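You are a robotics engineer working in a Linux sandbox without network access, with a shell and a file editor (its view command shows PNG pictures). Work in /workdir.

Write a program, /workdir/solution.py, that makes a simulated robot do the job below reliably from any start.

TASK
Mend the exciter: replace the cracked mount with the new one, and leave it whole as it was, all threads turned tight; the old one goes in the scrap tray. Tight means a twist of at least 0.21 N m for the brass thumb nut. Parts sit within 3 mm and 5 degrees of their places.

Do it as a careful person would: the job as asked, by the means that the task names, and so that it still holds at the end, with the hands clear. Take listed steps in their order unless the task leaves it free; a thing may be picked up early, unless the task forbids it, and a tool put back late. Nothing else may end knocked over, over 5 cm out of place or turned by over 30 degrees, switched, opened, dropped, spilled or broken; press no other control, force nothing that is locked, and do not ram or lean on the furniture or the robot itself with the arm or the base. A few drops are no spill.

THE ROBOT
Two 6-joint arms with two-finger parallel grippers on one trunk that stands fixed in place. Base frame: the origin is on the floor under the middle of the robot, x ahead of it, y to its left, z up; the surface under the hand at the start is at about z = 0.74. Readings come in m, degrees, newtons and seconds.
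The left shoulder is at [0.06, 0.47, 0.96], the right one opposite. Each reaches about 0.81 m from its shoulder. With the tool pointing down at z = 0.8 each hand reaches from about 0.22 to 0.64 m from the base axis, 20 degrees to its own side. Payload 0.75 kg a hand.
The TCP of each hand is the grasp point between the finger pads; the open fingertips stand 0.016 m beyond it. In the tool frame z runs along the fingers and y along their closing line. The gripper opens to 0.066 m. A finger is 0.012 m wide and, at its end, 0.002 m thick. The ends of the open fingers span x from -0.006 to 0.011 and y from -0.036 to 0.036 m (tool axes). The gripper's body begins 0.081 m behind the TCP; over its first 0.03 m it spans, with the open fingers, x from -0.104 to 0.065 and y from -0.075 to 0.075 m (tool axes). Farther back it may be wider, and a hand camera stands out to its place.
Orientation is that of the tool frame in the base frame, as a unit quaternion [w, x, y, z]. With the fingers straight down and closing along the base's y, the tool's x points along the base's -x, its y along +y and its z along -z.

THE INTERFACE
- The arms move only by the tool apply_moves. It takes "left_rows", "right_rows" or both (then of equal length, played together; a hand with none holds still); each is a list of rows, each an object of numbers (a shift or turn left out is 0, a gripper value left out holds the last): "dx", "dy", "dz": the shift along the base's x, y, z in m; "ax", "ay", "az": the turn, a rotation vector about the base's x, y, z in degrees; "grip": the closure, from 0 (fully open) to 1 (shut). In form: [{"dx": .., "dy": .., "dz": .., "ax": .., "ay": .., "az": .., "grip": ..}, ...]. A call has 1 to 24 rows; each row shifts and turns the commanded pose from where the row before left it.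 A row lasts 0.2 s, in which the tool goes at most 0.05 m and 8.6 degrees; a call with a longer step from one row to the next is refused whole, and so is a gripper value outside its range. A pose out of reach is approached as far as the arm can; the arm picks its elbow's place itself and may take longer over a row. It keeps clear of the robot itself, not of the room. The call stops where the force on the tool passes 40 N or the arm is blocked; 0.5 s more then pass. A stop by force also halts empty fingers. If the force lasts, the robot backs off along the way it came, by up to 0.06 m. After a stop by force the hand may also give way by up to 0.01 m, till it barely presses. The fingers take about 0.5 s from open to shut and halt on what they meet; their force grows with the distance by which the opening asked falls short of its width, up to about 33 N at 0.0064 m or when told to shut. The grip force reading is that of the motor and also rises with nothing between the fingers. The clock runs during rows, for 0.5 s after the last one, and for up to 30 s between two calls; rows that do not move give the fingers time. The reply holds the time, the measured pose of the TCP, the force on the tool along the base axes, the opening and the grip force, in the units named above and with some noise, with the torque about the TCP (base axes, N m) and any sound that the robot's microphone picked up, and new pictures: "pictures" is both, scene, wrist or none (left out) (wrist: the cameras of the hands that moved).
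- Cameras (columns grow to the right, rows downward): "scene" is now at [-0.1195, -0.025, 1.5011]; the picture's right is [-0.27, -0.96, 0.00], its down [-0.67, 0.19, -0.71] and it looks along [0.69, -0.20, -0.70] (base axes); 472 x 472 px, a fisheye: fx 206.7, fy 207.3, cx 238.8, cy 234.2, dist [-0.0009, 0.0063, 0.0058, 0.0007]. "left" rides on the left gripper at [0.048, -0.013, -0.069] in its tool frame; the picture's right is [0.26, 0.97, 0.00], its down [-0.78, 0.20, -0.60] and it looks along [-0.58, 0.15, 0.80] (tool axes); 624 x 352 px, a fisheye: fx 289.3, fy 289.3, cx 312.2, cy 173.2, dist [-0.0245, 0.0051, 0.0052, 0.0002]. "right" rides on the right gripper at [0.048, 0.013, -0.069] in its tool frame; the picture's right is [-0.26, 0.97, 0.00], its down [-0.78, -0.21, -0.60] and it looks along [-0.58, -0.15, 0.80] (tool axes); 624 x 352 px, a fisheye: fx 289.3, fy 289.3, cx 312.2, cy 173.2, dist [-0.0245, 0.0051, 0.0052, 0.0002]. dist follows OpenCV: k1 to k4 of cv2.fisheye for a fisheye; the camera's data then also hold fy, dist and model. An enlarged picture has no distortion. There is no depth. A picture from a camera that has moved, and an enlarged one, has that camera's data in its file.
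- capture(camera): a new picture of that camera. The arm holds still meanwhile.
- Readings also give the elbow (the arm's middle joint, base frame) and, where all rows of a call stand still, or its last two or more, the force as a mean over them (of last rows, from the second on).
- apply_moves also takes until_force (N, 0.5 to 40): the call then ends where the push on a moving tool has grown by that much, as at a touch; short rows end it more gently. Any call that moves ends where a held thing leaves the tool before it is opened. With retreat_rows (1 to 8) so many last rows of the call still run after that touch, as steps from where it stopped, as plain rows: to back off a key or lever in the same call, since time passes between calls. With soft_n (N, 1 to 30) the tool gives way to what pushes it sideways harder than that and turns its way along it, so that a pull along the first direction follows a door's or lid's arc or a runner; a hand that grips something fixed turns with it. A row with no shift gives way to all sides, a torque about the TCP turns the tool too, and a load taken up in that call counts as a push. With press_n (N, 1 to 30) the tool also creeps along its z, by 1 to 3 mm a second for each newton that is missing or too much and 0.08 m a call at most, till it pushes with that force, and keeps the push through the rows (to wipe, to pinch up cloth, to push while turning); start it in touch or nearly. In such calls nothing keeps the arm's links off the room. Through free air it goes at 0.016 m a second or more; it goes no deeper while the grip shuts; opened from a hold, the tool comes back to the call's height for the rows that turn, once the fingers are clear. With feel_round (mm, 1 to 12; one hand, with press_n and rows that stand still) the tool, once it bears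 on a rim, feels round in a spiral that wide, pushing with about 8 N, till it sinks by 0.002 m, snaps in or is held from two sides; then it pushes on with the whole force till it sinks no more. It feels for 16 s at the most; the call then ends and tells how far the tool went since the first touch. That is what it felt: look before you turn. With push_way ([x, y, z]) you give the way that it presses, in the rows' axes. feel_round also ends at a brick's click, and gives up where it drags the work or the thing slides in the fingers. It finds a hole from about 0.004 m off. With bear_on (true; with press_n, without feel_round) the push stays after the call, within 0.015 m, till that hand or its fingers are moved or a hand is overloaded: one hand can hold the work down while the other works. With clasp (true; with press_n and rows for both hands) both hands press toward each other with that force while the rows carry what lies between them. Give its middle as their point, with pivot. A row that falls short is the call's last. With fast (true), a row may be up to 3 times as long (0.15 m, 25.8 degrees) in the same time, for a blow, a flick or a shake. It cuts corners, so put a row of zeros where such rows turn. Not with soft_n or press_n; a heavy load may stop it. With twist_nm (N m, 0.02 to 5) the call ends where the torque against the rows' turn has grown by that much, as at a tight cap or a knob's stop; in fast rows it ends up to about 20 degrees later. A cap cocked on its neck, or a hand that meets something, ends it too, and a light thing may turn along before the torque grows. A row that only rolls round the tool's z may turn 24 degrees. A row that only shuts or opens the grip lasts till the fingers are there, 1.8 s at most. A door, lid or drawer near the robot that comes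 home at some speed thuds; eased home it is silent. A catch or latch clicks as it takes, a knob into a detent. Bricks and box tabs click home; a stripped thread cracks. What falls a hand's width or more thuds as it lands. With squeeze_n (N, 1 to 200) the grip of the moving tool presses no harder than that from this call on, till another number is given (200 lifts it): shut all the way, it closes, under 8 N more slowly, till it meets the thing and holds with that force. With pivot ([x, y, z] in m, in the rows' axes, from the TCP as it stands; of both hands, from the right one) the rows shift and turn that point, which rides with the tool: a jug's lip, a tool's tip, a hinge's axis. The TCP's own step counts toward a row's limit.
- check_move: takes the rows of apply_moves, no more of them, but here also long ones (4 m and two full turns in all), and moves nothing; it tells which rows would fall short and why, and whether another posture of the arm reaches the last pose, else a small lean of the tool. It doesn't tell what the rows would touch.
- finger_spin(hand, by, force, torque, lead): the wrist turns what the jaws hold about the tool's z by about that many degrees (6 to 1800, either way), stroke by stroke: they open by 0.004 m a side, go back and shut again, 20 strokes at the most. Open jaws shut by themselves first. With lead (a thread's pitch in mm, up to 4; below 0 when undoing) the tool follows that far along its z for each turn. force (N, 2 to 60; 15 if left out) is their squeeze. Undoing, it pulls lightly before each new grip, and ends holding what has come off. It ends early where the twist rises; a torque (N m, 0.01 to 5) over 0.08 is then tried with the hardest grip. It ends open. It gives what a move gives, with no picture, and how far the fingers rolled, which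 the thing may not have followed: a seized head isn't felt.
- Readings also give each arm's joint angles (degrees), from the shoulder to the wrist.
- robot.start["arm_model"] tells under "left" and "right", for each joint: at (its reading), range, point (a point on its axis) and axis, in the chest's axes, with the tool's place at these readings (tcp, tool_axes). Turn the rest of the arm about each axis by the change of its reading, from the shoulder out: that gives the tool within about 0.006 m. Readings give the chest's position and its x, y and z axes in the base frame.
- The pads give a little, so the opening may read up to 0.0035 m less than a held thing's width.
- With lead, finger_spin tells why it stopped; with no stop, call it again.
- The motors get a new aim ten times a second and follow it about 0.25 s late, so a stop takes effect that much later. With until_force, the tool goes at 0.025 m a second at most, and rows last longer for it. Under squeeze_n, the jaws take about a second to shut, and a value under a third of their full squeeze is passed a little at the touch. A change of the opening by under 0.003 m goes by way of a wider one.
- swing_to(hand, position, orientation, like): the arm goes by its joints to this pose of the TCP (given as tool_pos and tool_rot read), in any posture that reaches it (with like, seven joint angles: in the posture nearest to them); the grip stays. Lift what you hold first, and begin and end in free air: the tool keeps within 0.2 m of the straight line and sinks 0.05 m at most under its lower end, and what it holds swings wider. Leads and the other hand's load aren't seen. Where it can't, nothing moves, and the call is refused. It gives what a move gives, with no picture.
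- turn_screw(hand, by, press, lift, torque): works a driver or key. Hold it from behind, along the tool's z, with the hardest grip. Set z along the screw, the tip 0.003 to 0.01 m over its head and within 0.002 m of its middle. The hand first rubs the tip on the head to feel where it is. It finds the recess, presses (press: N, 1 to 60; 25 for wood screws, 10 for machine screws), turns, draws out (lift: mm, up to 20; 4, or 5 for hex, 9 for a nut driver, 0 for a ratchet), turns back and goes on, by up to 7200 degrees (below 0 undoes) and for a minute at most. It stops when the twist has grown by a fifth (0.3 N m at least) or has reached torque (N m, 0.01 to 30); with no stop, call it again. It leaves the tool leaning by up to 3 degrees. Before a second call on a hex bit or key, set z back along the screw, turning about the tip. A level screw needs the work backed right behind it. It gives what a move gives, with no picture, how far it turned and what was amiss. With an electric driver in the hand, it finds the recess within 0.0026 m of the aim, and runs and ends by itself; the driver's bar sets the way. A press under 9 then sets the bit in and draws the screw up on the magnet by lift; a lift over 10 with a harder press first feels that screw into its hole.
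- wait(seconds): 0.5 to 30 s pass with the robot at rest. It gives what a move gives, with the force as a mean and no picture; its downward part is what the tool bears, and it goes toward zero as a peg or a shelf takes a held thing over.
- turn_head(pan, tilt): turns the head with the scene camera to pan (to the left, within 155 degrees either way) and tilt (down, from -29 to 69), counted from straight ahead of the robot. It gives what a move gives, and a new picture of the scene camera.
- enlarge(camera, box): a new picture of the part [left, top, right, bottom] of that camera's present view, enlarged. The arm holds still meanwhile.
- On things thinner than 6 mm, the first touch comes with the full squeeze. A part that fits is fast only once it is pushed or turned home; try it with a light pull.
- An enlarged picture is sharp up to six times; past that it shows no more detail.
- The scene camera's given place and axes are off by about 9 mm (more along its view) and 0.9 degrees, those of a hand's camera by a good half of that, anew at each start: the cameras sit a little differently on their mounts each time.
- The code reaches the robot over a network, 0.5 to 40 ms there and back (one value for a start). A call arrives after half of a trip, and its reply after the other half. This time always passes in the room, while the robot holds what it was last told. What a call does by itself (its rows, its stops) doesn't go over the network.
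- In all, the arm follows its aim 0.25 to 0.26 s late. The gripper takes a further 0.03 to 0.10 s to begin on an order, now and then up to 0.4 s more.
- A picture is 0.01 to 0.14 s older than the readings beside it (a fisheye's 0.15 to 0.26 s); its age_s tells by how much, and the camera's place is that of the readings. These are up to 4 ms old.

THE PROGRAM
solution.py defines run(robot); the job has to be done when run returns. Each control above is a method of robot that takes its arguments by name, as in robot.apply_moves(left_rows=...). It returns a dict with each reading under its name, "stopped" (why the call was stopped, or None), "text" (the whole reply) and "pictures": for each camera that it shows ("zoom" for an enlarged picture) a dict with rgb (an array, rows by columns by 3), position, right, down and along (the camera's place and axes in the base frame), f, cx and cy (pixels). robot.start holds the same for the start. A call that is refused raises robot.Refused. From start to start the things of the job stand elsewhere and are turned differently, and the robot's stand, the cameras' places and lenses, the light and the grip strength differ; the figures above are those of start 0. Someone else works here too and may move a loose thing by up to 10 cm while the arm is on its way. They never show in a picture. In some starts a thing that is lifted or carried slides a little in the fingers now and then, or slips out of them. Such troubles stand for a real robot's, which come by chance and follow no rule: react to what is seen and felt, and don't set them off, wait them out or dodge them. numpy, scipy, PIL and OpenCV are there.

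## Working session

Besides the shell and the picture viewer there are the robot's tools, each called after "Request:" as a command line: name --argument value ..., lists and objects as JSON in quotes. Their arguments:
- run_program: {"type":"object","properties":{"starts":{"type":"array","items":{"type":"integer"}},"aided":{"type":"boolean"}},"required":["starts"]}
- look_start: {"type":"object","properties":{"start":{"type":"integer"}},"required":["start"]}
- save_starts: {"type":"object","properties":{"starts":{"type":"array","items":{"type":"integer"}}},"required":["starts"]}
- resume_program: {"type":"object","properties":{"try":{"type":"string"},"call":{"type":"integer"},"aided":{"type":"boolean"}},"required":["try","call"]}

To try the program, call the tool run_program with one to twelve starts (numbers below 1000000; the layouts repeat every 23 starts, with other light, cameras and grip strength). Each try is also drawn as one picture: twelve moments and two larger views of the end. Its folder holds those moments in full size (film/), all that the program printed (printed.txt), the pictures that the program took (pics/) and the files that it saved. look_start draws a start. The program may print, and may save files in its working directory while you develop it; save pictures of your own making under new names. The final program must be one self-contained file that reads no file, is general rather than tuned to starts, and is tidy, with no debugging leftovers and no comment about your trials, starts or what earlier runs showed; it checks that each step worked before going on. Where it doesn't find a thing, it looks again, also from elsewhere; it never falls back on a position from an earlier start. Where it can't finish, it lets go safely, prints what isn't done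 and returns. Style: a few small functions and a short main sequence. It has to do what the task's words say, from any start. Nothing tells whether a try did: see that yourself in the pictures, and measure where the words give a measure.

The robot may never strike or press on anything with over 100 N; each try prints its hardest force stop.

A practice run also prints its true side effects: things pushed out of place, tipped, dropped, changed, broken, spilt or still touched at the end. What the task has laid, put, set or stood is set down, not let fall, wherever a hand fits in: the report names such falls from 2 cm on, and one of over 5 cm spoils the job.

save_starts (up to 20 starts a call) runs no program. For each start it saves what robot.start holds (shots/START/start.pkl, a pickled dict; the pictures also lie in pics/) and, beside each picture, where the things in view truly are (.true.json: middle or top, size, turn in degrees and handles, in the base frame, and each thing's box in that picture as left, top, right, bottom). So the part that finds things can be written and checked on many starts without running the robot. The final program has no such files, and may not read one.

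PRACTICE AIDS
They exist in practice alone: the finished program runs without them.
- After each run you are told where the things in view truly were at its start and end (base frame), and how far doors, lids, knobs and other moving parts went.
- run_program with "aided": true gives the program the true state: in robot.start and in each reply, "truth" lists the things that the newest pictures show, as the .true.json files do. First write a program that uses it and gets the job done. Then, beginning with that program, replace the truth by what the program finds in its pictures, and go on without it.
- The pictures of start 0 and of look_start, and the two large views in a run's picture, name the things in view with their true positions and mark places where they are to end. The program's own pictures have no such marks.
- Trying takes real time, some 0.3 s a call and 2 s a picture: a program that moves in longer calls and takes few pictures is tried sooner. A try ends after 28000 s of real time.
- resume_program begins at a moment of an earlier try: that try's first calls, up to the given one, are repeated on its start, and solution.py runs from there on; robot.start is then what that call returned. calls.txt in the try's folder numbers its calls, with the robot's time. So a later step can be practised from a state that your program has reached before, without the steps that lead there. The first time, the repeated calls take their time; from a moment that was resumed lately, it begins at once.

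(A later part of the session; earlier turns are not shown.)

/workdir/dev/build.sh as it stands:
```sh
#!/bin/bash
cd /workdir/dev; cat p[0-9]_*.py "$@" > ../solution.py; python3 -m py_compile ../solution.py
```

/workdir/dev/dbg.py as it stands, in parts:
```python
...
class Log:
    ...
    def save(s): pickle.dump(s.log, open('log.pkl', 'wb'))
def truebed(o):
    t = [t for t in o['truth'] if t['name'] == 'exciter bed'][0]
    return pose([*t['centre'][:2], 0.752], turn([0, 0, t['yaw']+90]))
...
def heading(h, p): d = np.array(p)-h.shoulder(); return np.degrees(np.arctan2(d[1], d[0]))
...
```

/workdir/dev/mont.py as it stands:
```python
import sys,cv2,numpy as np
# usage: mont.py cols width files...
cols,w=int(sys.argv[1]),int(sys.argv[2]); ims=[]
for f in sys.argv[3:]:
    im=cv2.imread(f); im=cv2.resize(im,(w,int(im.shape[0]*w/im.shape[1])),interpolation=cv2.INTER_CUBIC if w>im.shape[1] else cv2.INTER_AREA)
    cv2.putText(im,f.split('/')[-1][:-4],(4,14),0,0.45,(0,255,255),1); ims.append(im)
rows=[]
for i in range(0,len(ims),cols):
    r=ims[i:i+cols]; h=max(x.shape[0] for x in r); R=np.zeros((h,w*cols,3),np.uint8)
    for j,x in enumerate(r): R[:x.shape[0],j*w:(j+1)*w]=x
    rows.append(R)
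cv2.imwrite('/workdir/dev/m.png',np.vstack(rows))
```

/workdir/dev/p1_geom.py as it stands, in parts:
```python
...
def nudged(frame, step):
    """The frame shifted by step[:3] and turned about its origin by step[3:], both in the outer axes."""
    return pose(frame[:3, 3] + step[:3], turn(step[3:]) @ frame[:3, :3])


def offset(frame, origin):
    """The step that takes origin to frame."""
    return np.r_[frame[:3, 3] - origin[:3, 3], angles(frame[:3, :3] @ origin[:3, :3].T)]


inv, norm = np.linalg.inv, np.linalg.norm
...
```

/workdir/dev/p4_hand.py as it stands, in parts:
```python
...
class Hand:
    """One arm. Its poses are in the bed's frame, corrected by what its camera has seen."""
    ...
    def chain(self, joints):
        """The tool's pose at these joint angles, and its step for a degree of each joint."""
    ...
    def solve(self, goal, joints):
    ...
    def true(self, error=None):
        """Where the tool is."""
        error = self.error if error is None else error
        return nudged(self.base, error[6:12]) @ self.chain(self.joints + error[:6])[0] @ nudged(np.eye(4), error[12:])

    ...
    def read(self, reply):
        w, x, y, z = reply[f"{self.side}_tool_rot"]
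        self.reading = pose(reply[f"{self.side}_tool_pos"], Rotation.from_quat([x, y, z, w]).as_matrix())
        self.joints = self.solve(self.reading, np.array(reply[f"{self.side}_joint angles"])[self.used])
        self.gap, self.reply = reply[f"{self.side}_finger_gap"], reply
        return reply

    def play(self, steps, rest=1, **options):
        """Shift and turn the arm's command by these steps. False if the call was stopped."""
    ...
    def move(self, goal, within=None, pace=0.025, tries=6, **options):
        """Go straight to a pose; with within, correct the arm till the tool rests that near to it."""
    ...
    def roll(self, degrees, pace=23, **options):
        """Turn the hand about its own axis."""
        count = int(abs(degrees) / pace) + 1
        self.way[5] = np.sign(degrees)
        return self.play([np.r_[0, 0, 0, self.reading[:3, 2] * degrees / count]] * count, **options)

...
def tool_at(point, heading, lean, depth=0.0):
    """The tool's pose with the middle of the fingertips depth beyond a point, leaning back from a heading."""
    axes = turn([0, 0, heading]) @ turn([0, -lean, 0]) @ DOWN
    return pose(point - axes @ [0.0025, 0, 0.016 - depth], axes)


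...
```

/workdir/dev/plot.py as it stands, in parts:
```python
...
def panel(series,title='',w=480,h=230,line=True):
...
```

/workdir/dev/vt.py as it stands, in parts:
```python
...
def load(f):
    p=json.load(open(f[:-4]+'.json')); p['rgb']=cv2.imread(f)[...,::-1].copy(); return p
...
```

Request:
run_program --starts '[0]' --aided true

```text
start 0: the program ran to its end; ended at 303 s after 212 calls; force stops 0; side effects: ex bush is still touched; picture: runs/011_start0/film.png
truly, at the start (base frame, m): exciter bed middle [0.495, -0.085, 0.791], turned -90.0 degrees; motor platform middle [0.495, -0.085, 0.817], turned -90.0 degrees; mount middle [0.381, 0.117, 0.759], turned -5.0 degrees; top bush middle [0.495, -0.007, 0.805], turned -90.0 degrees; mount middle [0.495, -0.163, 0.778], turned -90.0 degrees; top bush middle [0.495, -0.163, 0.805], turned -90.0 degrees; brass thumb nut middle [0.495, -0.007, 0.82], turned -90.0 degrees; brass thumb nut middle [0.495, -0.163, 0.82], turned -90.0 degrees; cracked mount middle [0.495, -0.007, 0.778], turned -90.0 degrees; scrap tray top [0.47, -0.33, 0.756], turned -90.0 degrees; scrap tray middle [0.47, -0.33, 0.767], turned -90.0 degrees; exciter repair board middle [0.53, -0.085, 0.746], turned -90.0 degrees
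truly, at the end (base frame, m): exciter bed middle [0.49, -0.089, 0.791], turned -94.0 degrees; motor platform middle [0.49, -0.089, 0.817], turned -94.0 degrees; mount middle [0.381, 0.117, 0.759], turned -4.0 degrees; top bush middle [0.495, -0.011, 0.805], turned -94.0 degrees; mount middle [0.486, -0.166, 0.778], turned -94.0 degrees; top bush middle [0.486, -0.166, 0.812], turned -49.0 degrees; brass thumb nut middle [0.495, -0.011, 0.82], turned -94.0 degrees; brass thumb nut middle [0.539, -0.222, 0.759], turned -14.0 degrees; scrap tray top [0.47, -0.33, 0.756], turned -90.0 degrees; exciter repair board middle [0.53, -0.085, 0.746], turned -90.0 degrees; scrap tray middle [0.47, -0.33, 0.767], turned -90.0 degrees; exciter leaflet middle [0.785, -0.052, 0.873], turned -90.0 degrees
(right hand): the held thing left the tool; the commanded pose is now the measured one
roll right tip [-12.8 -93.5  82. ] z [-0.02 -0.07 -1.  ] F [-1.5, -0.6, 0.1] T [0.08, -0.21, -0.02] gap 0.0002 25.6 q6 -35.0 t 236.5 ['stopped in row 11 (right hand): the held thing left the tool; the commanded pose is now the measured one']
pull right tip [-15.1 -95.8  84.3] z [-0.04 -0.07 -1.  ] F [-5.3, -2.7, -4.7] T [0.11, -0.28, 0.0] gap 0.0002 25.8 q6 -33.2 t 237.5 
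  look right [ 2.3  1.2  0.1 -0.3  0.   0.7] 0.55
10 nut [  0.8 -78.6  65.8   0.    0.2   0. ] 0.12 [[44.0, -137.0, 7.0, -16.0, 180]]
at right tip [  2.2 -75.2  71.1] z [ 0.01  0.01 -1.  ] F [4.4, 3.3, -1.2] T [0.15, -0.11, -0.04] gap 0.0417 0.1 q6 163.7 t 251.9 
shut right tip [  2.3 -75.7  71.1] z [ 0.01  0.01 -1.  ] F [3.1, 2.5, -0.6] T [0.19, -0.18, 0.0] gap 0.007 32.7 q6 163.7 t 253.1 
roll right tip [  5.4 -82.5  72.6] z [ 0.02 -0.   -1.  ] F [11.6, 6.9, 3.3] T [-0.09, 0.2, -0.08] gap 0.0071 33.0 q6 -164.2 t 256.8 
pull right tip [  4.  -82.5  72.7] z [ 0.01 -0.   -1.  ] F [6.2, 4.3, -12.5] T [0.33, -0.42, -0.16] gap 0.007 33.2 q6 -164.7 t 257.7 
  look right [ 3.3  1.  -1.6 -0.2 -0.3  1.3] 0.52
11 nut [  1.  -78.5  61.    0.    0.2   0. ] 0.06 [[43.0, -137.0, 7.0, -15.0, 180]]
at right tip [  2.8 -75.4  67.9] z [ 0.02  0.01 -1.  ] F [3.0, 2.3, 2.7] T [-0.12, 0.25, 0.04] gap 0.042 0.1 q6 163.5 t 273.8 
shut right tip [  2.8 -75.4  67.4] z [ 0.02  0.01 -1.  ] F [4.5, 2.4, 7.6] T [-0.13, 0.45, 0.04] gap 0.0072 33.0 q6 163.6 t 274.9 
roll right tip [  5.5 -83.3  64.6] z [ 0.02  0.01 -1.  ] F [5.6, 4.5, 5.4] T [-0.05, 0.09, -0.14] gap 0.0072 33.2 q6 -165.2 t 278.6 
pull right tip [  2.9 -84.1  64.7] z [ 0.01  0.   -1.  ] F [-2.8, -2.0, -9.4] T [0.37, -0.4, -0.11] gap 0.0071 33.3 q6 -165.2 t 279.5 
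  look right [-3.9 -3.5  0.3 -0.3 -0.1  0.7] 0.5
12 nut [  1.5 -77.   53.   -0.    0.2   0. ] 0.34 [[43.0, -137.0, 7.0, -14.0, 180]]
at right tip [  0.5 -76.8  54.1] z [-0.01 -0.01 -1.  ] F [7.3, 4.9, -0.8] T [-0.04, -0.02, 0.03] gap 0.0426 0.0 q6 164.5 t 296.6 
shut right tip [  2.  -79.2  53.8] z [-0.01 -0.01 -1.  ] F [9.1, 5.8, 0.8] T [-0.04, -0.03, 0.03] gap 0.0267 32.6 q6 164.5 t 297.7 
roll right tip [ -3.8 -82.9  53.9] z [-0.01 -0.03 -1.  ] F [4.2, 2.3, 7.9] T [-0.17, 0.31, -0.07] gap 0.0267 33.4 q6 -164.0 t 301.4 
pull right tip [ -3.4 -83.   60.3] z [-0.01 -0.03 -1.  ] F [8.3, 5.7, -10.0] T [0.19, -0.13, -0.11] gap 0.0267 32.9 q6 -164.2 t 302.3 
OFF
  look right [ 2.   4.5 -1.5 -0.1 -0.   1.3] 0.64
```

```bash
cd /workdir/runs/011_start0; cut -c1-190 printed.txt | head -90; python3 ../../dev/mont.py 3 520 a00.png a02.png a04.png a06.png a08.png a09.png
```

```text
cal 0.8528279020087863
  look right [-0.  -1.1 -2.7 -3.4 -0.8 -0.2] 0.76
 right tip [  0.6 -79.5 148.6] z [ 0.28  0.14 -0.95] F [-6.1, -3.3, -2.5] T [0.16, -0.19, -0.01] gap 0.0659 0.0 q6 -0.6 t 9.3 
  look right [-0.1  0.3  0.9 -0.4 -0.  -0.1] 0.77
 right tip [ -0.7 -78.1 117.9] z [ 0. -0. -1.] F [-5.9, -4.3, 2.1] T [-0.21, 0.2, 0.0] gap 0.0659 0.2 q6 -2.6 t 13.0 
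  look right [-0.1 -0.2  0.1 -0.1  0.   0. ] 0.77
 right tip [ -1.3 -78.1  88.4] z [ 0.01  0.   -1.  ] F [-0.8, 0.2, 4.3] T [-0.18, 0.19, 0.03] gap 0.0659 0.0 q6 -3.0 t 15.2 
rolled right tip [  2.6 -75.6  86. ] z [-0.02 -0.01 -1.  ] F [-14.3, -9.8, -0.1] T [0.09, -0.27, 0.04] gap 0.042 0.1 q6 164.9 t 19.0 
  look right [ 1.   0.3 -0.6 -0.4  0.2  0. ] 0.82
 right tip [  0.9 -76.5  88.4] z [-0.01 -0.01 -1.  ] F [9.8, 6.6, -4.0] T [0.09, -0.17, -0.04] gap 0.042 0.1 q6 165.1 t 25.7 
at right tip [  1.7 -75.6  65.8] z [ 0.01  0.01 -1.  ] F [-7.7, -4.1, 1.8] T [-0.1, 0.16, -0.01] gap 0.042 0.1 q6 165.1 t 31.7 
shut right tip [  2.1 -76.   65.6] z [ 0.01  0.01 -1.  ] F [-10.5, -6.2, 2.7] T [0.1, -0.27, -0.03] gap 0.029 33.0 q6 165.0 t 32.8 
roll right tip [  3.2 -77.4  66. ] z [ 0. -0. -1.] F [0.7, -0.2, 12.4] T [-0.33, 0.24, -0.01] gap 0.029 33.3 q6 -164.4 t 36.5 
pull right tip [  3.1 -77.7  67. ] z [ 0. -0. -1.] F [19.0, 14.4, -12.1] T [-0.12, 0.29, 0.02] gap 0.029 33.7 q6 -164.7 t 37.6 
  look right [ 0.  -0.1 -0.1  0.   0.   0. ] 0.78
0 nut [ -0.  -78.2  61.9   0.    0.    0. ] 0.57 [[0.0, -78.0, 69.0, -121.0, 0]]
at right tip [  4.  -75.1  71.7] z [ 0.02  0.01 -1.  ] F [-4.4, -2.1, 3.7] T [-0.03, 0.2, 0.0] gap 0.042 0.0 q6 164.7 t 53.4 
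shut right tip [  3.9 -75.   71.2] z [ 0.02  0.01 -1.  ] F [3.6, 3.5, 7.7] T [-0.21, 0.33, 0.0] gap 0.0278 32.4 q6 164.7 t 54.5 
roll right tip [  6.  -76.8  71.7] z [ 0.02  0.01 -1.  ] F [8.0, 5.1, 11.2] T [-0.35, 0.27, 0.0] gap 0.0272 32.7 q6 -165.1 t 58.2 
pull right tip [  4.4 -77.3  71.9] z [ 0.01  0.01 -1.  ] F [-9.6, -6.7, -8.1] T [0.2, -0.41, -0.06] gap 0.0272 32.9 q6 -165.2 t 59.2 
  look right [-0.8  0.1  0.2 -0.  -0.1  0. ] 0.71
1 nut [  0.  -78.2  63.1  -0.    0.1   0. ] 0.59 [[0.0, -78.0, 71.0, -141.0, 0]]
at right tip [  1.9 -75.9  69.1] z [ 0.01  0.   -1.  ] F [8.4, 5.8, -3.0] T [-0.13, 0.2, 0.01] gap 0.0417 0.1 q6 163.8 t 71.9 
shut right tip [  2.2 -75.8  69.1] z [ 0.01  0.   -1.  ] F [13.0, 7.2, 0.0] T [-0.15, 0.38, 0.09] gap 0.0285 33.1 q6 163.8 t 73.1 
roll right tip [  1.9 -77.1  72.3] z [ 0.01 -0.03 -1.  ] F [3.7, 3.1, 4.0] T [-0.38, 0.32, -0.02] gap 0.0269 32.9 q6 -164.2 t 76.8 
pull right tip [  1.7 -77.2  72.6] z [ 0.01 -0.03 -1.  ] F [-5.7, -3.4, -10.1] T [0.13, -0.27, -0.06] gap 0.0269 33.0 q6 -164.3 t 77.7 
  look right [ 1.7  0.1  0.3 -0.2  0.4  0.4] 0.69
2 nut [ -0.1 -78.5  64.6  -0.    0.1   0. ] 0.63 [[-1.0, -78.0, 72.0, 176.0, 0]]
at right tip [  3.1 -75.3  73. ] z [ 0.01  0.02 -1.  ] F [-4.4, -3.2, 1.5] T [-0.09, 0.29, 0.02] gap 0.0418 0.1 q6 163.6 t 93.4 
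shut right tip [  3.3 -75.   73.1] z [ 0.02  0.01 -1.  ] F [-9.7, -7.5, 1.2] T [0.38, -0.04, 0.02] gap 0.0283 33.4 q6 164.0 t 94.5 
roll right tip [  6.2 -76.5  73.9] z [ 0.03  0.   -1.  ] F [10.1, 6.5, 9.3] T [-0.27, 0.23, 0.03] gap 0.0271 32.9 q6 -164.8 t 98.3 
pull right tip [  5.9 -76.5  74.1] z [ 0.02  0.   -1.  ] F [-1.8, -0.3, -6.7] T [0.16, -0.39, -0.04] gap 0.0271 32.9 q6 -165.3 t 99.3 
  look right [-0.3 -0.1  0.  -0.2  0.2  0.4] 0.72
3 nut [  0.2 -78.3  65.8  -0.    0.1   0. ] 0.6 [[-1.0, -78.0, 73.0, 135.0, 0]]
at right tip [ -0.1 -76.8  70.7] z [-0. -0. -1.] F [-8.4, -5.8, 1.5] T [0.01, -0.08, -0.02] gap 0.0421 0.2 q6 163.6 t 115.3 
shut right tip [  0.5 -77.2  70.3] z [-0.   -0.01 -1.  ] F [-11.1, -8.8, 2.1] T [0.16, -0.21, 0.03] gap 0.0289 33.5 q6 163.6 t 116.4 
roll right tip [ -0.  -78.5  71.1] z [-0.   -0.01 -1.  ] F [6.0, 4.1, 12.3] T [-0.26, 0.34, 0.0] gap 0.0289 32.5 q6 -165.8 t 120.1 
pull right tip [ -0.1 -78.6  71.3] z [-0.   -0.01 -1.  ] F [-3.7, -3.3, -0.1] T [0.07, -0.29, -0.07] gap 0.0289 33.2 q6 -166.1 t 121.1 
  look right [-1.2 -0.2 -0.3 -0.1 -0.2  0.2] 0.71
4 nut [  0.4 -78.2  66.8  -0.    0.1   0. ] 0.66 [[0.0, -78.0, 74.0, 88.0, 0]]
at right tip [  1.9 -75.2  70.3] z [ 0.01  0.01 -1.  ] F [5.1, 3.5, 2.1] T [-0.22, 0.18, 0.05] gap 0.0422 0.0 q6 163.7 t 137.2 
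shut right tip [  2.2 -75.7  70. ] z [ 0.01  0.01 -1.  ] F [7.3, 5.0, 3.5] T [-0.34, 0.09, 0.05] gap 0.0289 33.5 q6 163.8 t 138.3 
roll right tip [  2.6 -77.1  71.3] z [ 0.01  0.01 -1.  ] F [7.7, 5.9, 7.6] T [-0.26, 0.16, 0.0] gap 0.0285 32.7 q6 -165.6 t 142.0 
pull right tip [  1.8 -77.3  71.4] z [ 0.01  0.   -1.  ] F [-6.5, -5.9, -11.6] T [0.25, -0.44, -0.07] gap 0.0285 32.8 q6 -165.6 t 143.0 
  look right [ 1.3  0.2  0.  -0.2  0.1  0.4] 0.68
5 nut [  0.3 -78.2  68.1  -0.    0.1   0. ] 0.61 [[-1.0, -78.0, 75.0, 43.0, 0]]
at right tip [  1.8 -75.9  72.4] z [ 0.01  0.01 -1.  ] F [15.0, 9.4, -1.9] T [-0.15, 0.23, 0.06] gap 0.0421 0.1 q6 164.7 t 155.7 
shut right tip [  1.9 -76.2  72.3] z [ 0.01  0.01 -1.  ] F [13.0, 9.3, 0.1] T [-0.15, 0.38, 0.03] gap 0.029 32.3 q6 164.6 t 156.8 
roll right tip [ -1.3 -79.2  74.6] z [ 0.01 -0.02 -1.  ] F [7.0, 5.3, 2.7] T [-0.35, 0.28, -0.03] gap 0.0274 32.7 q6 -164.0 t 160.6 
pull right tip [ -1.4 -79.5  75.4] z [ 0.01 -0.02 -1.  ] F [-5.5, -2.6, -7.5] T [0.14, -0.17, -0.02] gap 0.0274 33.3 q6 -164.0 t 161.5 
  look right [ 1.9  0.6  0.1  0.2 -0.   0.7] 0.6
6 nut [ -0.3 -78.6  68.8   0.    0.    0. ] 0.66 [[-3.0, -79.0, 76.0, -1.0, 0]]
at right tip [  1.2 -76.5  77.9] z [ 0.01  0.   -1.  ] F [-6.2, -3.7, 1.6] T [-0.08, 0.15, -0.01] gap 0.0421 0.0 q6 163.3 t 177.1 
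shut right tip [  1.6 -76.2  77.9] z [ 0.01  0.   -1.  ] F [-5.9, -3.5, 1.4] T [-0.04, 0.17, -0.05] gap 0.029 32.8 q6 163.3 t 178.2 
roll right tip [  2.8 -78.9  77.9] z [ 0.01 -0.01 -1.  ] F [5.2, 3.3, 10.3] T [-0.18, 0.3, -0.04] gap 0.029 32.5 q6 -165.7 t 181.9 
pull right tip [  2.5 -79.1  78.1] z [ 0.01 -0.01 -1.  ] F [2.2, 2.4, -0.1] T [0.12, -0.27, -0.01] gap 0.029 33.2 q6 -165.8 t 182.8 
  look right [ 0.5 -0.2 -0.2 -0.2  0.3  0.5] 0.63
7 nut [  0.2 -78.5  68.5   0.    0.1   0. ] 0.61 [[-2.0, -79.0, 76.0, -33.0, 0]]
at right tip [  3.  -76.   76.1] z [ 0.01  0.01 -1.  ] F [7.0, 4.8, 1.5] T [-0.17, 0.19, 0.01] gap 0.0415 0.0 q6 163.5 t 199.2 
shut right tip [  2.9 -75.9  75.7] z [ 0.01  0.01 -1.  ] F [10.3, 7.3, 5.2] T [-0.32, 0.24, 0.03] gap 0.0285 33.0 q6 163.4 t 200.3 
roll right tip [  8.8 -77.9  74.2] z [ 0.04  0.01 -1.  ] F [22.1, 15.8, 0.4] T [-0.19, 0.19, -0.34] gap 0.0252 32.7 q6 -164.1 t 204.0 
pull right tip [  4.9 -79.4  74.4] z [ 0.02  0.   -1.  ] F [5.9, 4.6, -6.5] T [0.34, -0.41, -0.06] gap 0.0252 33.0 q6 -165.5 t 205.1 
  look right [ 6.7  4.1 -0.4  0.3 -0.2  0.1] 0.33
8 nut [ -0.2 -78.6  73.4   0.    0.1   0. ] 0.13 [[-11.0, -82.0, 76.0, -136.0, 0]]
at right tip [  2.4 -75.6  78.2] z [ 0.01  0.01 -1.  ] F [13.6, 9.2, -2.8] T [-0.14, 0.11, 0.04] gap 0.0417 0.0 q6 164.0 t 218.5 
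shut right tip [  1.1 -72.5  79.1] z [ 0.01  0.01 -1.  ] F [14.2, 10.3, -0.2] T [-0.11, 0.22, 0.01] gap 0.0231 32.5 q6 163.9 t 219.6 
STOPPED stopped in row 7 (right hand): the held thing left the tool; the commanded pose is now the measured one
roll right tip [ -9.3 -72.8  95.3] z [-0.03  0.01 -1.  ] F [10.0, 5.8, 1.1] T [-0.18, 0.21, 0.04] gap 0.0 24.6 q6 49.6 t 221.5 ['stopped in row 7 (right hand): the held thing left the tool; 
pull right tip [-11.8 -74.2  95.4] z [-0.04  0.01 -1.  ] F [1.8, 1.7, -3.4] T [0.07, -0.3, 0.02] gap 0.0 25.0 q6 50.4 t 222.4 
  look right [ 3.4  3.8  0.4 -0.  -0.1  0.8] 0.59
9 nut [  0.4 -78.7  70.    0.    0.1   0. ] 0.1 [[44.0, -137.0, 7.0, -16.0, 180]]
at right tip [  1.2 -75.5  73.3] z [ 0.01  0.   -1.  ] F [12.2, 9.5, -1.7] T [-0.13, 0.27, -0.02] gap 0.0416 0.0 q6 166.3 t 232.5 
shut right tip [  1.8 -76.2  73.1] z [ 0.01  0.   -1.  ] F [11.9, 8.6, -0.4] T [-0.06, 0.41, 0.01] gap 0.0073 32.4 q6 166.5 t 233.8 
STOPPED stopped in row 11 (right hand): the held thing left the tool; the commanded pose is now the measured one
roll right tip [-12.8 -93.5  82. ] z [-0.02 -0.07 -1.  ] F [-1.5, -0.6, 0.1] T [0.08, -0.21, -0.02] gap 0.0002 25.6 q6 -35.0 t 236.5 ['stopped in row 11 (right hand): the held thing left the
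pull right tip [-15.1 -95.8  84.3] z [-0.04 -0.07 -1.  ] F [-5.3, -2.7, -4.7] T [0.11, -0.28, 0.0] gap 0.0002 25.8 q6 -33.2 t 237.5 
  look right [ 2.3  1.2  0.1 -0.3  0.   0.7] 0.55
10 nut [  0.8 -78.6  65.8   0.    0.2   0. ] 0.12 [[44.0, -137.0, 7.0, -16.0, 180]]
at right tip [  2.2 -75.2  71.1] z [ 0.01  0.01 -1.  ] F [4.4, 3.3, -1.2] T [0.15, -0.11, -0.04] gap 0.0417 0.1 q6 163.7 t 251.9 
shut right tip [  2.3 -75.7  71.1] z [ 0.01  0.01 -1.  ] F [3.1, 2.5, -0.6] T [0.19, -0.18, 0.0] gap 0.007 32.7 q6 163.7 t 253.1 
roll right tip [  5.4 -82.5  72.6] z [ 0.02 -0.   -1.  ] F [11.6, 6.9, 3.3] T [-0.09, 0.2, -0.08] gap 0.0071 33.0 q6 -164.2 t 256.8 
pull right tip [  4.  -82.5  72.7] z [ 0.01 -0.   -1.  ] F [6.2, 4.3, -12.5] T [0.33, -0.42, -0.16] gap 0.007 33.2 q6 -164.7 t 257.7 
  look right [ 3.3  1.  -1.6 -0.2 -0.3  1.3] 0.52
11 nut [  1.  -78.5  61.    0.    0.2   0. ] 0.06 [[43.0, -137.0, 7.0, -15.0, 180]]
at right tip [  2.8 -75.4  67.9] z [ 0.02  0.01 -1.  ] F [3.0, 2.3, 2.7] T [-0.12, 0.25, 0.04] gap 0.042 0.1 q6 163.5 t 273.8 
shut right tip [  2.8 -75.4  67.4] z [ 0.02  0.01 -1.  ] F [4.5, 2.4, 7.6] T [-0.13, 0.45, 0.04] gap 0.0072 33.0 q6 163.6 t 274.9 
roll right tip [  5.5 -83.3  64.6] z [ 0.02  0.01 -1.  ] F [5.6, 4.5, 5.4] T [-0.05, 0.09, -0.14] gap 0.0072 33.2 q6 -165.2 t 278.6 
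pull right tip [  2.9 -84.1  64.7] z [ 0.01  0.   -1.  ] F [-2.8, -2.0, -9.4] T [0.37, -0.4, -0.11] gap 0.0071 33.3 q6 -165.2 t 279.5 
  look right [-3.9 -3.5  0.3 -0.3 -0.1  0.7] 0.5
12 nut [  1.5 -77.   53.   -0.    0.2   0. ] 0.34 [[43.0, -137.0, 7.0, -14.0, 180]]
```

View /workdir/dev/m.png

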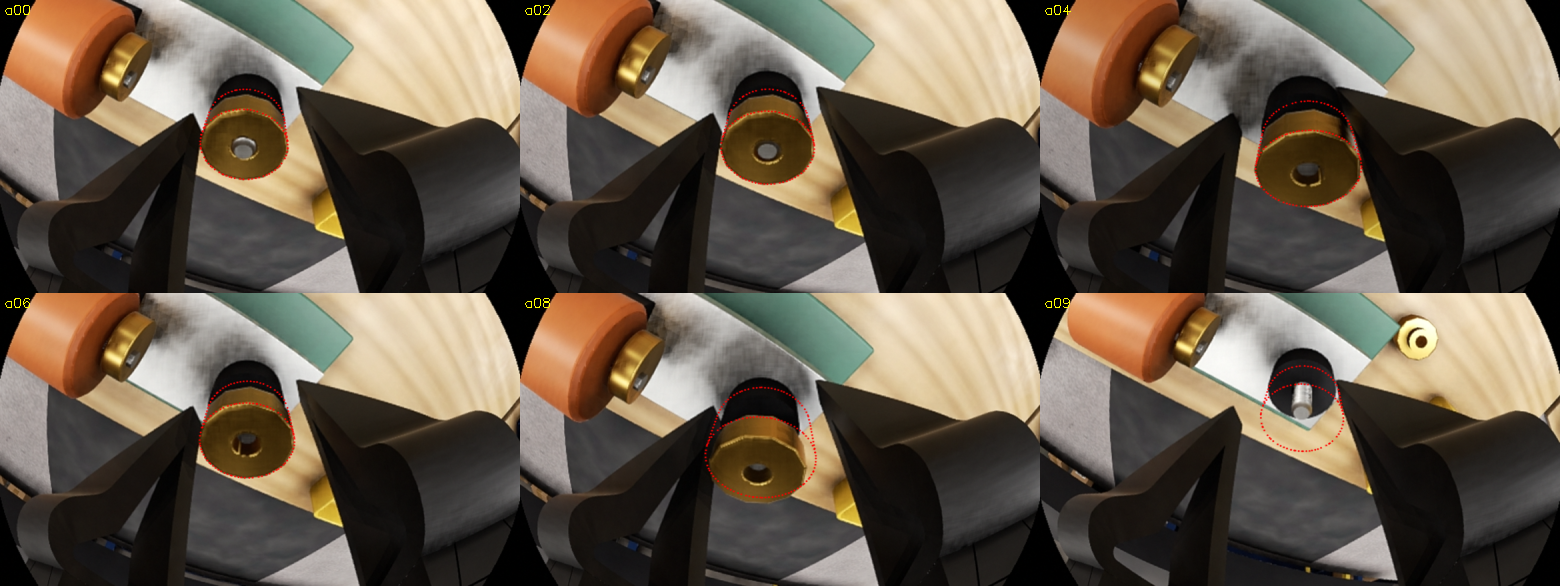

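```bash
cd /workdir/runs/011_start0; ls pics | tr '\n' ' '; python3 - <<'E'
import cv2,glob,numpy as np
fs=sorted(glob.glob('pics/*right.png'))
ims=[]
for f,b in ((fs[-5],(420,10,540,110)),(fs[-5],(310,40,430,160)),(fs[-4],(400,0,560,130)),(fs[-1],(200,40,440,240))):
    im=cv2.imread(f)[b[1]:b[3],b[0]:b[2]]; im=(255*(im/255.)**0.6).astype(np.uint8); ims.append(cv2.resize(im,(400,int(400*im.shape[0]/im.shape[1])),interpolation=cv2.INTER_CUBIC))
H=max(i.shape[0] for i in ims); cv2.imwrite('/workdir/dev/m.png',np.hstack([np.pad(i,((0,H-i.shape[0]),(0,0),(0,0))) for i in ims]))
E
```

```text
000_left.json 000_left.png 000_right.json 000_right.png 000_scene.json 000_scene.png 001_right.json 001_right.png 008_right.json 008_right.png 012_right.json 012_right.png 014_right.json 014_right.png 018_right.json 018_right.png 040_right.json 040_right.png 058_right.json 058_right.png 073_right.json 073_right.png 091_right.json 091_right.png 109_right.json 109_right.png 126_right.json 126_right.png 140_right.json 140_right.png 157_right.json 157_right.png 174_right.json 174_right.png 188_right.json 188_right.png 201_right.json 201_right.png 217_right.json 217_right.png 234_right.json 234_right.png 246_right.json 246_right.png 
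```

View /workdir/dev/m.png

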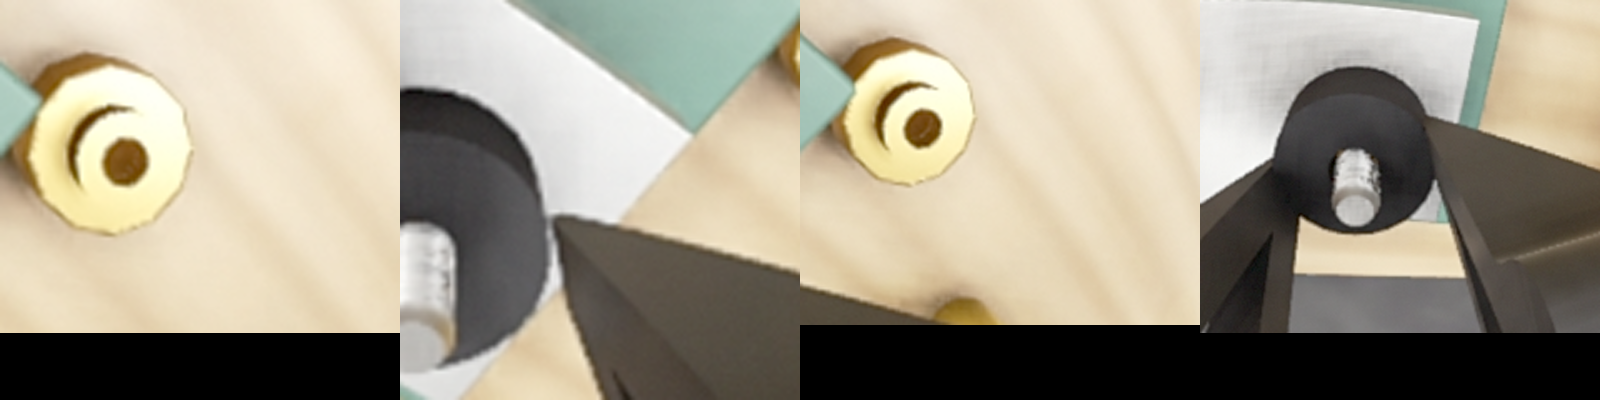

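```bash
cd /workdir/dev; export OMP_NUM_THREADS=1 OPENBLAS_NUM_THREADS=1; cat plot.py; cat > t5.py <<'E'
from vt import *
exec(open('p4_hand.py').read())
from plot import *
import sys
class R: pass
def series(run, start, side='right'):
    r=R(); r.start=pickle.load(open(f'../shots/{start}/start.pkl','rb')); h=Hand(r,side,np.eye(4)); order=h.reading.copy(); out=[]
    for name,kw,o in pickle.load(open(run+'/log.pkl','rb')):
        if side+'_tool_pos' not in o: continue
        rows=kw.get(side+'_rows',[]); mv=False
        for row in rows:
            s=np.array([row.get(k,0) for k in ('dx','dy','dz','ax','ay','az')],float); order=nudged(order,s); mv|=s.any()
        h.read(o)
        if o['stopped']: break
        qc=h.solve(order,h.joints); J=h.chain(h.joints)[1].copy(); J[:3]*=180/np.pi
        tau=J.T@np.r_[o[side+'_contact_force'],o[side+'_ft_torque']]
        out.append(np.r_[qc-h.joints,tau,h.joints,mv,o['clock']])
    return np.array(out)
if __name__=='__main__':
  for run in ('010_start0','011_start0'):
    A=series('../runs/'+run,0)[5:]
    for j in range(6):
        p=np.polyfit(A[:,j],A[:,6+j],1); res=A[:,6+j]-np.polyval(p,A[:,j])
        print(run,j,'Nm/deg %.3f off %.2f res %.3f'%(p[0],p[1],res.std()),'tau pct',np.percentile(A[:,6+j],[1,10,50,90,99]).round(2),'d',np.percentile(A[:,j],[1,10,50,90,99]).round(2))
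E
python3 t5.py
```

```text
import numpy as np,cv2
COL=[(0,0,200),(200,0,0),(0,140,0),(0,140,220),(160,0,160),(0,0,0)]
def panel(series,title='',w=480,h=230,line=True):
    im=np.full((h,w,3),255,np.uint8)
    X=np.concatenate([s[0] for s in series]);Y=np.concatenate([s[1] for s in series])
    x0,x1,y0,y1=X.min(),X.max()+1e-9,Y.min(),Y.max()+1e-9
    f=lambda x,y:np.c_[40+(np.asarray(x)-x0)/(x1-x0)*(w-50),h-18-(np.asarray(y)-y0)/(y1-y0)*(h-36)].astype(np.int32)
    if y0<0<y1: cv2.polylines(im,[f([x0,x1],[0,0])],False,(200,200,200))
    for s,c in zip(series,COL):
        P=f(s[0],s[1])
        if line: cv2.polylines(im,[P],False,c,1,cv2.LINE_AA)
        else: [cv2.circle(im,tuple(map(int,p)),2,c,-1) for p in P]
    for t,p in ((title,(60,12)),('%.3g'%y1,(0,22)),('%.3g'%y0,(0,h-18)),('%.3g'%x0,(36,h-3)),('%.3g'%x1,(w-45,h-3))): cv2.putText(im,t,p,0,0.4,(0,0,0),1)
    return im
def save(ps,cols,f='/workdir/dev/m.png'):
    while len(ps)%cols: ps.append(ps[0]*0+255)
    cv2.imwrite(f,np.vstack([np.hstack(ps[i:i+cols]) for i in range(0,len(ps),cols)]))
010_start0 0 Nm/deg -0.482 off 0.14 res 0.322 tau pct [-0.76 -0.42 -0.    0.42  0.72] d [-0.02  0.12  0.3   0.54  0.71]
010_start0 1 Nm/deg -0.513 off -0.18 res 1.386 tau pct [-2.68 -2.1  -0.08  1.78  3.41] d [-2.45 -1.89  0.19  1.01  1.28]
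010_start0 2 Nm/deg -2.307 off -0.93 res 1.993 tau pct [-4.35 -2.81 -0.99  3.73  4.72] d [-1.73 -1.25 -0.24  0.47  1.12]
010_start0 3 Nm/deg 0.007 off 0.01 res 0.101 tau pct [-0.23 -0.13 -0.    0.13  0.23] d [-1.47 -1.31 -1.07 -0.78 -0.46]
010_start0 4 Nm/deg 1.325 off 0.18 res 1.441 tau pct [-3.23 -1.89 -0.36  2.22  3.09] d [-0.96 -0.72 -0.22  0.37  0.68]
010_start0 5 Nm/deg 0.008 off -0.01 res 0.030 tau pct [-0.07 -0.04  0.    0.04  0.07] d [0.36 0.52 0.95 1.41 1.79]
011_start0 0 Nm/deg -0.731 off -0.18 res 0.393 tau pct [-0.81 -0.43  0.    0.5   1.38] d [-0.89 -0.54 -0.31 -0.09  0.22]
011_start0 1 Nm/deg -1.696 off -3.12 res 2.705 tau pct [-11.04  -6.68  -0.9    2.05   5.58] d [-3.09 -2.72 -0.85  0.78  1.9 ]
011_start0 2 Nm/deg -2.612 off 1.32 res 2.382 tau pct [-7.32 -4.75 -1.79  2.69  5.19] d [-1.16  0.35  1.12  1.8   2.16]
011_start0 3 Nm/deg -0.016 off 0.05 res 0.148 tau pct [-0.24 -0.14  0.03  0.22  0.43] d [-0.71  0.6   1.08  1.36  1.54]
011_start0 4 Nm/deg 0.155 off -0.14 res 1.767 tau pct [-3.94 -2.62 -0.62  1.95  3.17] d [-3.89 -3.13 -2.16 -1.53  0.27]
011_start0 5 Nm/deg -0.045 off -0.04 res 0.048 tau pct [-0.13 -0.06 -0.01  0.03  0.06] d [-1.3  -1.18 -0.83 -0.37  0.47]
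```

```bash
cd /workdir/dev; export OMP_NUM_THREADS=1 OPENBLAS_NUM_THREADS=1; cat > t6.py <<'E'
from t5 import *
r=R(); r.start=pickle.load(open('../shots/0/start.pkl','rb')); h=Hand(r,'right',np.eye(4))
A=series('../runs/010_start0',0)[5:]
W=[]
for a in A:
    J=h.chain(a[12:18])[1].copy(); J[:3]*=180/np.pi; W.append(np.linalg.solve(J.T,a[6:12]))
W=np.array(W); X=np.c_[A[:,:6],np.ones(len(A))]
C=np.linalg.lstsq(X,W,rcond=None)[0]; print(C.T.round(2)); print('res',(W-X@C).std(0),'raw',W.std(0)); print(np.corrcoef(W.T).round(2)); print(J.round(2))
save([panel([(A[:,j],A[:,6+j])],f'tau{j} vs d',line=False) for j in range(6)],3)
E
python3 t6.py
```

```text
[[-7.37 -2.38  7.78 -1.44  6.86  0.42  4.38]
 [-6.84 -1.98  6.01 -1.65  5.12 -0.13  3.58]
 [-1.52  2.65  4.98 -0.68  3.24 -0.51  3.12]
 [ 0.04 -0.06 -0.14  0.09  0.01  0.06 -0.04]
 [-0.01  0.07  0.17 -0.12 -0.01 -0.03 -0.01]
 [ 0.03  0.    0.    0.03  0.    0.01  0.01]]
res [4.4101 3.4623 1.5641 0.1209 0.1463 0.0258] raw [6.7267 5.3457 2.7898 0.1494 0.1819 0.0264]
[[ 1.    0.99  0.23 -0.51  0.54 -0.01]
 [ 0.99  1.    0.21 -0.52  0.54 -0.03]
 [ 0.23  0.21  1.   -0.75  0.75  0.01]
 [-0.51 -0.52 -0.75  1.   -0.91 -0.05]
 [ 0.54  0.54  0.75 -0.91  1.    0.  ]
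 [-0.01 -0.03  0.01 -0.05  0.    1.  ]]
[[-0.37 -0.04 -0.2  -0.11 -0.14  0.  ]
 [ 0.43 -0.04 -0.18  0.13 -0.12 -0.  ]
 [ 0.   -0.57 -0.35 -0.   -0.06  0.  ]
 [ 0.   -0.66 -0.66  0.73 -0.66  0.23]
 [ 0.    0.76  0.76  0.63  0.76  0.2 ]
 [ 1.    0.   -0.   -0.27 -0.   -0.95]]
```

View /workdir/dev/m.png

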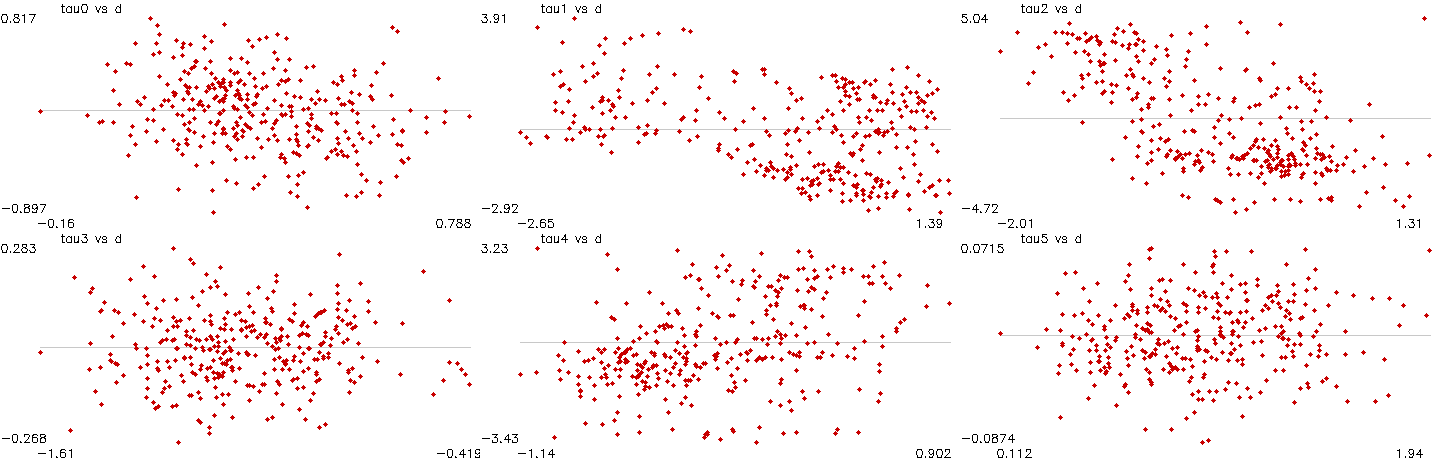

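```bash
cd /workdir/dev
cat > e8.py <<'E'
def run(robot):
    r = Log(robot); base = inv(truebed(robot.start)); h = Hand(r, 'right', base); L = Hand(r, 'left', base)
    rng = np.random.default_rng(0)
    def dq(d, n=1, rest=1): h.play([offset(h.chain(h.joints+d)[0], h.chain(h.joints)[0])/n]*n, rest=rest)
    try:
        L.move(tool_at([-0.15, 0.35, 0.22], -20, 0))
        c = np.array([0, -0.04, 0.14]); g = tool_at(c, heading(h, c), 18)
        def series(tag, f, n=10):
            h.move(nudged(g, np.r_[0, 0, 0.03, 0, 0, 0])); h.move(g, pace=0.006); Q = [h.joints]; P = [h.true()[:3, 3]]
            for i in range(n): f(i); Q.append(h.joints); P.append(h.true()[:3, 3])
            print(tag); print(np.diff(Q, axis=0).T.round(2)); print('  xyz', (np.diff(P, axis=0)*1e3).T.round(1).tolist())
        series('tiny', lambda i: h.play([np.array([1e-6, 0, 0, 0, 0, 0])]))
        series('roll', lambda i: h.roll(20*(-1)**i))
        series('q5', lambda i: dq(np.array([0, 0, 0, 0, 0.2*(-1)**(i//5), 0])))
        series('q2', lambda i: dq(np.array([0, 0.1, 0, 0, 0, 0])))
    finally:
        r.save()
E
./build.sh dbg.py e8.py
```

```text
(no output)
```

Request:
run_program --starts '[0]' --aided true

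```text
start 0: the program ran to its end; ended at 53 s after 49 calls; force stops 0; side effects: none; picture: runs/012_start0/film.png
truly, at the start (base frame, m): exciter bed middle [0.495, -0.085, 0.791], turned -90.0 degrees; motor platform middle [0.495, -0.085, 0.817], turned -90.0 degrees; mount middle [0.381, 0.117, 0.759], turned -5.0 degrees; top bush middle [0.495, -0.007, 0.805], turned -90.0 degrees; mount middle [0.495, -0.163, 0.778], turned -90.0 degrees; top bush middle [0.495, -0.163, 0.805], turned -90.0 degrees; brass thumb nut middle [0.495, -0.007, 0.82], turned -90.0 degrees; brass thumb nut middle [0.495, -0.163, 0.82], turned -90.0 degrees; cracked mount middle [0.495, -0.007, 0.778], turned -90.0 degrees; scrap tray top [0.47, -0.33, 0.756], turned -90.0 degrees; scrap tray middle [0.47, -0.33, 0.767], turned -90.0 degrees; exciter repair board middle [0.53, -0.085, 0.746], turned -90.0 degrees
truly, at the end (base frame, m): exciter bed middle [0.495, -0.085, 0.791], turned -90.0 degrees; motor platform middle [0.495, -0.085, 0.817], turned -90.0 degrees; mount middle [0.381, 0.117, 0.759], turned -5.0 degrees; top bush middle [0.495, -0.007, 0.805], turned -90.0 degrees; mount middle [0.495, -0.163, 0.778], turned -90.0 degrees; top bush middle [0.495, -0.163, 0.805], turned -90.0 degrees; brass thumb nut middle [0.495, -0.163, 0.82], turned -90.0 degrees; scrap tray top [0.47, -0.33, 0.756], turned -90.0 degrees; exciter repair board middle [0.53, -0.085, 0.746], turned -90.0 degrees; scrap tray middle [0.47, -0.33, 0.767], turned -90.0 degrees; exciter leaflet middle [0.785, -0.052, 0.873], turned -90.0 degrees
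tiny
[[ 0.06 -0.   -0.   -0.02  0.03  0.01 -0.01 -0.   -0.    0.  ]
 [ 0.07 -0.01 -0.04  0.05  0.02  0.   -0.02 -0.02  0.02  0.07]
 [ 0.1   0.08  0.12 -0.05  0.    0.06  0.11  0.07  0.03 -0.08]
 [-0.02  0.    0.    0.05 -0.01 -0.    0.    0.   -0.    0.07]
 [-0.17 -0.07 -0.09  0.11 -0.02 -0.06 -0.09 -0.05 -0.05  0.12]
 [ 0.07 -0.   -0.   -0.04  0.03  0.01 -0.01 -0.    0.   -0.14]]
  xyz [[-0.3, -0.1, -0.2, -0.1, -0.1, -0.1, -0.1, -0.1, -0.0, -0.2], [0.4, -0.1, -0.2, -0.1, 0.2, -0.0, -0.2, -0.1, -0.0, 0.1], [-1.1, -0.3, -0.3, -0.3, -0.2, -0.3, -0.4, -0.2, -0.3, -0.3]]
roll
[[  0.22  -0.06   0.13  -0.01   0.05   0.01  -0.    -0.07   0.02   0.06]
 [ -0.02   0.02   0.06   0.05  -0.02   0.04   0.03   0.01  -0.07   0.13]
 [  0.47  -0.04   0.09  -0.1    0.02  -0.03  -0.05  -0.01  -0.1   -0.19]
 [ -0.32   0.44  -0.47   0.47  -0.43   0.3   -0.52   0.66  -0.54   0.16]
 [ -0.59   0.23   0.16   0.1    0.03   0.11   0.02   0.22   0.31   0.14]
 [ 19.92 -19.81  20.03 -20.13  20.27 -20.    19.99 -20.24  20.03 -19.78]]
  xyz [[-1.0, -0.9, -0.8, -0.7, 0.3, -0.8, 1.1, -1.3, 0.5, -0.4], [0.7, 0.2, -0.7, 1.0, -0.7, 0.6, -1.1, 0.5, -1.4, 1.1], [-2.0, -0.2, -1.3, 0.0, -0.0, -0.3, -0.0, -0.3, 0.9, -0.2]]
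q5
[[ 0.13  0.04  0.   -0.    0.02 -0.02 -0.   -0.05  0.03 -0.01]
 [ 0.19  0.11  0.    0.05  0.01 -0.01  0.01 -0.04  0.06  0.02]
 [ 0.02 -0.02  0.04 -0.05  0.08  0.07  0.01  0.09 -0.08 -0.03]
 [-0.38 -0.04  0.02  0.05  0.27  0.07 -0.08  0.06 -0.23  0.  ]
 [ 0.03  0.52 -0.03  0.11 -0.04  0.05  0.12  0.06 -0.17  0.01]
 [ 0.23  0.05 -0.12 -0.02  0.04 -0.16  0.03 -0.08  0.1  -0.01]]
  xyz [[-0.4, -1.5, -0.1, -0.2, -0.8, -0.4, -0.2, -0.3, 0.9, 0.1], [-0.1, -0.9, -0.0, 0.0, 0.6, -0.3, -0.5, -0.6, 0.3, -0.0], [-2.0, -1.5, -0.2, -0.3, -0.5, -0.4, -0.3, -0.2, 0.1, 0.0]]
q2
[[ 0.    0.07  0.04  0.01 -0.04  0.01  0.03  0.02 -0.03 -0.02]
 [ 0.47  0.17  0.03 -0.06  0.07  0.29  0.06  0.03 -0.04  0.1 ]
 [-0.02 -0.15  0.05  0.18 -0.08 -0.04  0.05 -0.    0.11 -0.01]
 [ 0.05  0.04 -0.11 -0.    0.15 -0.08 -0.01 -0.05  0.1   0.01]
 [ 0.39  0.1  -0.3  -0.12 -0.03  0.63 -0.1  -0.13 -0.22 -0.09]
 [ 0.02 -0.05  0.09  0.01 -0.1   0.08  0.03  0.05 -0.08 -0.02]]
  xyz [[-1.4, -0.3, 0.5, -0.4, 0.3, -1.6, -0.1, 0.3, 0.2, 0.3], [-0.9, 0.8, 0.5, -0.2, 0.3, -1.5, 0.2, 0.3, 0.1, 0.0], [-4.8, -0.8, -0.3, -0.4, -0.2, -3.2, -0.7, -0.1, -0.1, -0.8]]
```

```bash
cd /workdir/runs; cat $(ls -d */ | tail -1)printed.txt | head -24
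```

```text
tiny
[[ 0.06 -0.   -0.   -0.02  0.03  0.01 -0.01 -0.   -0.    0.  ]
 [ 0.07 -0.01 -0.04  0.05  0.02  0.   -0.02 -0.02  0.02  0.07]
 [ 0.1   0.08  0.12 -0.05  0.    0.06  0.11  0.07  0.03 -0.08]
 [-0.02  0.    0.    0.05 -0.01 -0.    0.    0.   -0.    0.07]
 [-0.17 -0.07 -0.09  0.11 -0.02 -0.06 -0.09 -0.05 -0.05  0.12]
 [ 0.07 -0.   -0.   -0.04  0.03  0.01 -0.01 -0.    0.   -0.14]]
  xyz [[-0.3, -0.1, -0.2, -0.1, -0.1, -0.1, -0.1, -0.1, -0.0, -0.2], [0.4, -0.1, -0.2, -0.1, 0.2, -0.0, -0.2, -0.1, -0.0, 0.1], [-1.1, -0.3, -0.3, -0.3, -0.2, -0.3, -0.4, -0.2, -0.3, -0.3]]
roll
[[  0.22  -0.06   0.13  -0.01   0.05   0.01  -0.    -0.07   0.02   0.06]
 [ -0.02   0.02   0.06   0.05  -0.02   0.04   0.03   0.01  -0.07   0.13]
 [  0.47  -0.04   0.09  -0.1    0.02  -0.03  -0.05  -0.01  -0.1   -0.19]
 [ -0.32   0.44  -0.47   0.47  -0.43   0.3   -0.52   0.66  -0.54   0.16]
 [ -0.59   0.23   0.16   0.1    0.03   0.11   0.02   0.22   0.31   0.14]
 [ 19.92 -19.81  20.03 -20.13  20.27 -20.    19.99 -20.24  20.03 -19.78]]
  xyz [[-1.0, -0.9, -0.8, -0.7, 0.3, -0.8, 1.1, -1.3, 0.5, -0.4], [0.7, 0.2, -0.7, 1.0, -0.7, 0.6, -1.1, 0.5, -1.4, 1.1], [-2.0, -0.2, -1.3, 0.0, -0.0, -0.3, -0.0, -0.3, 0.9, -0.2]]
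q5
[[ 0.13  0.04  0.   -0.    0.02 -0.02 -0.   -0.05  0.03 -0.01]
 [ 0.19  0.11  0.    0.05  0.01 -0.01  0.01 -0.04  0.06  0.02]
 [ 0.02 -0.02  0.04 -0.05  0.08  0.07  0.01  0.09 -0.08 -0.03]
 [-0.38 -0.04  0.02  0.05  0.27  0.07 -0.08  0.06 -0.23  0.  ]
 [ 0.03  0.52 -0.03  0.11 -0.04  0.05  0.12  0.06 -0.17  0.01]
 [ 0.23  0.05 -0.12 -0.02  0.04 -0.16  0.03 -0.08  0.1  -0.01]]
  xyz [[-0.4, -1.5, -0.1, -0.2, -0.8, -0.4, -0.2, -0.3, 0.9, 0.1], [-0.1, -0.9, -0.0, 0.0, 0.6, -0.3, -0.5, -0.6, 0.3, -0.0], [-2.0, -1.5, -0.2, -0.3, -0.5, -0.4, -0.3, -0.2, 0.1, 0.0]]
```

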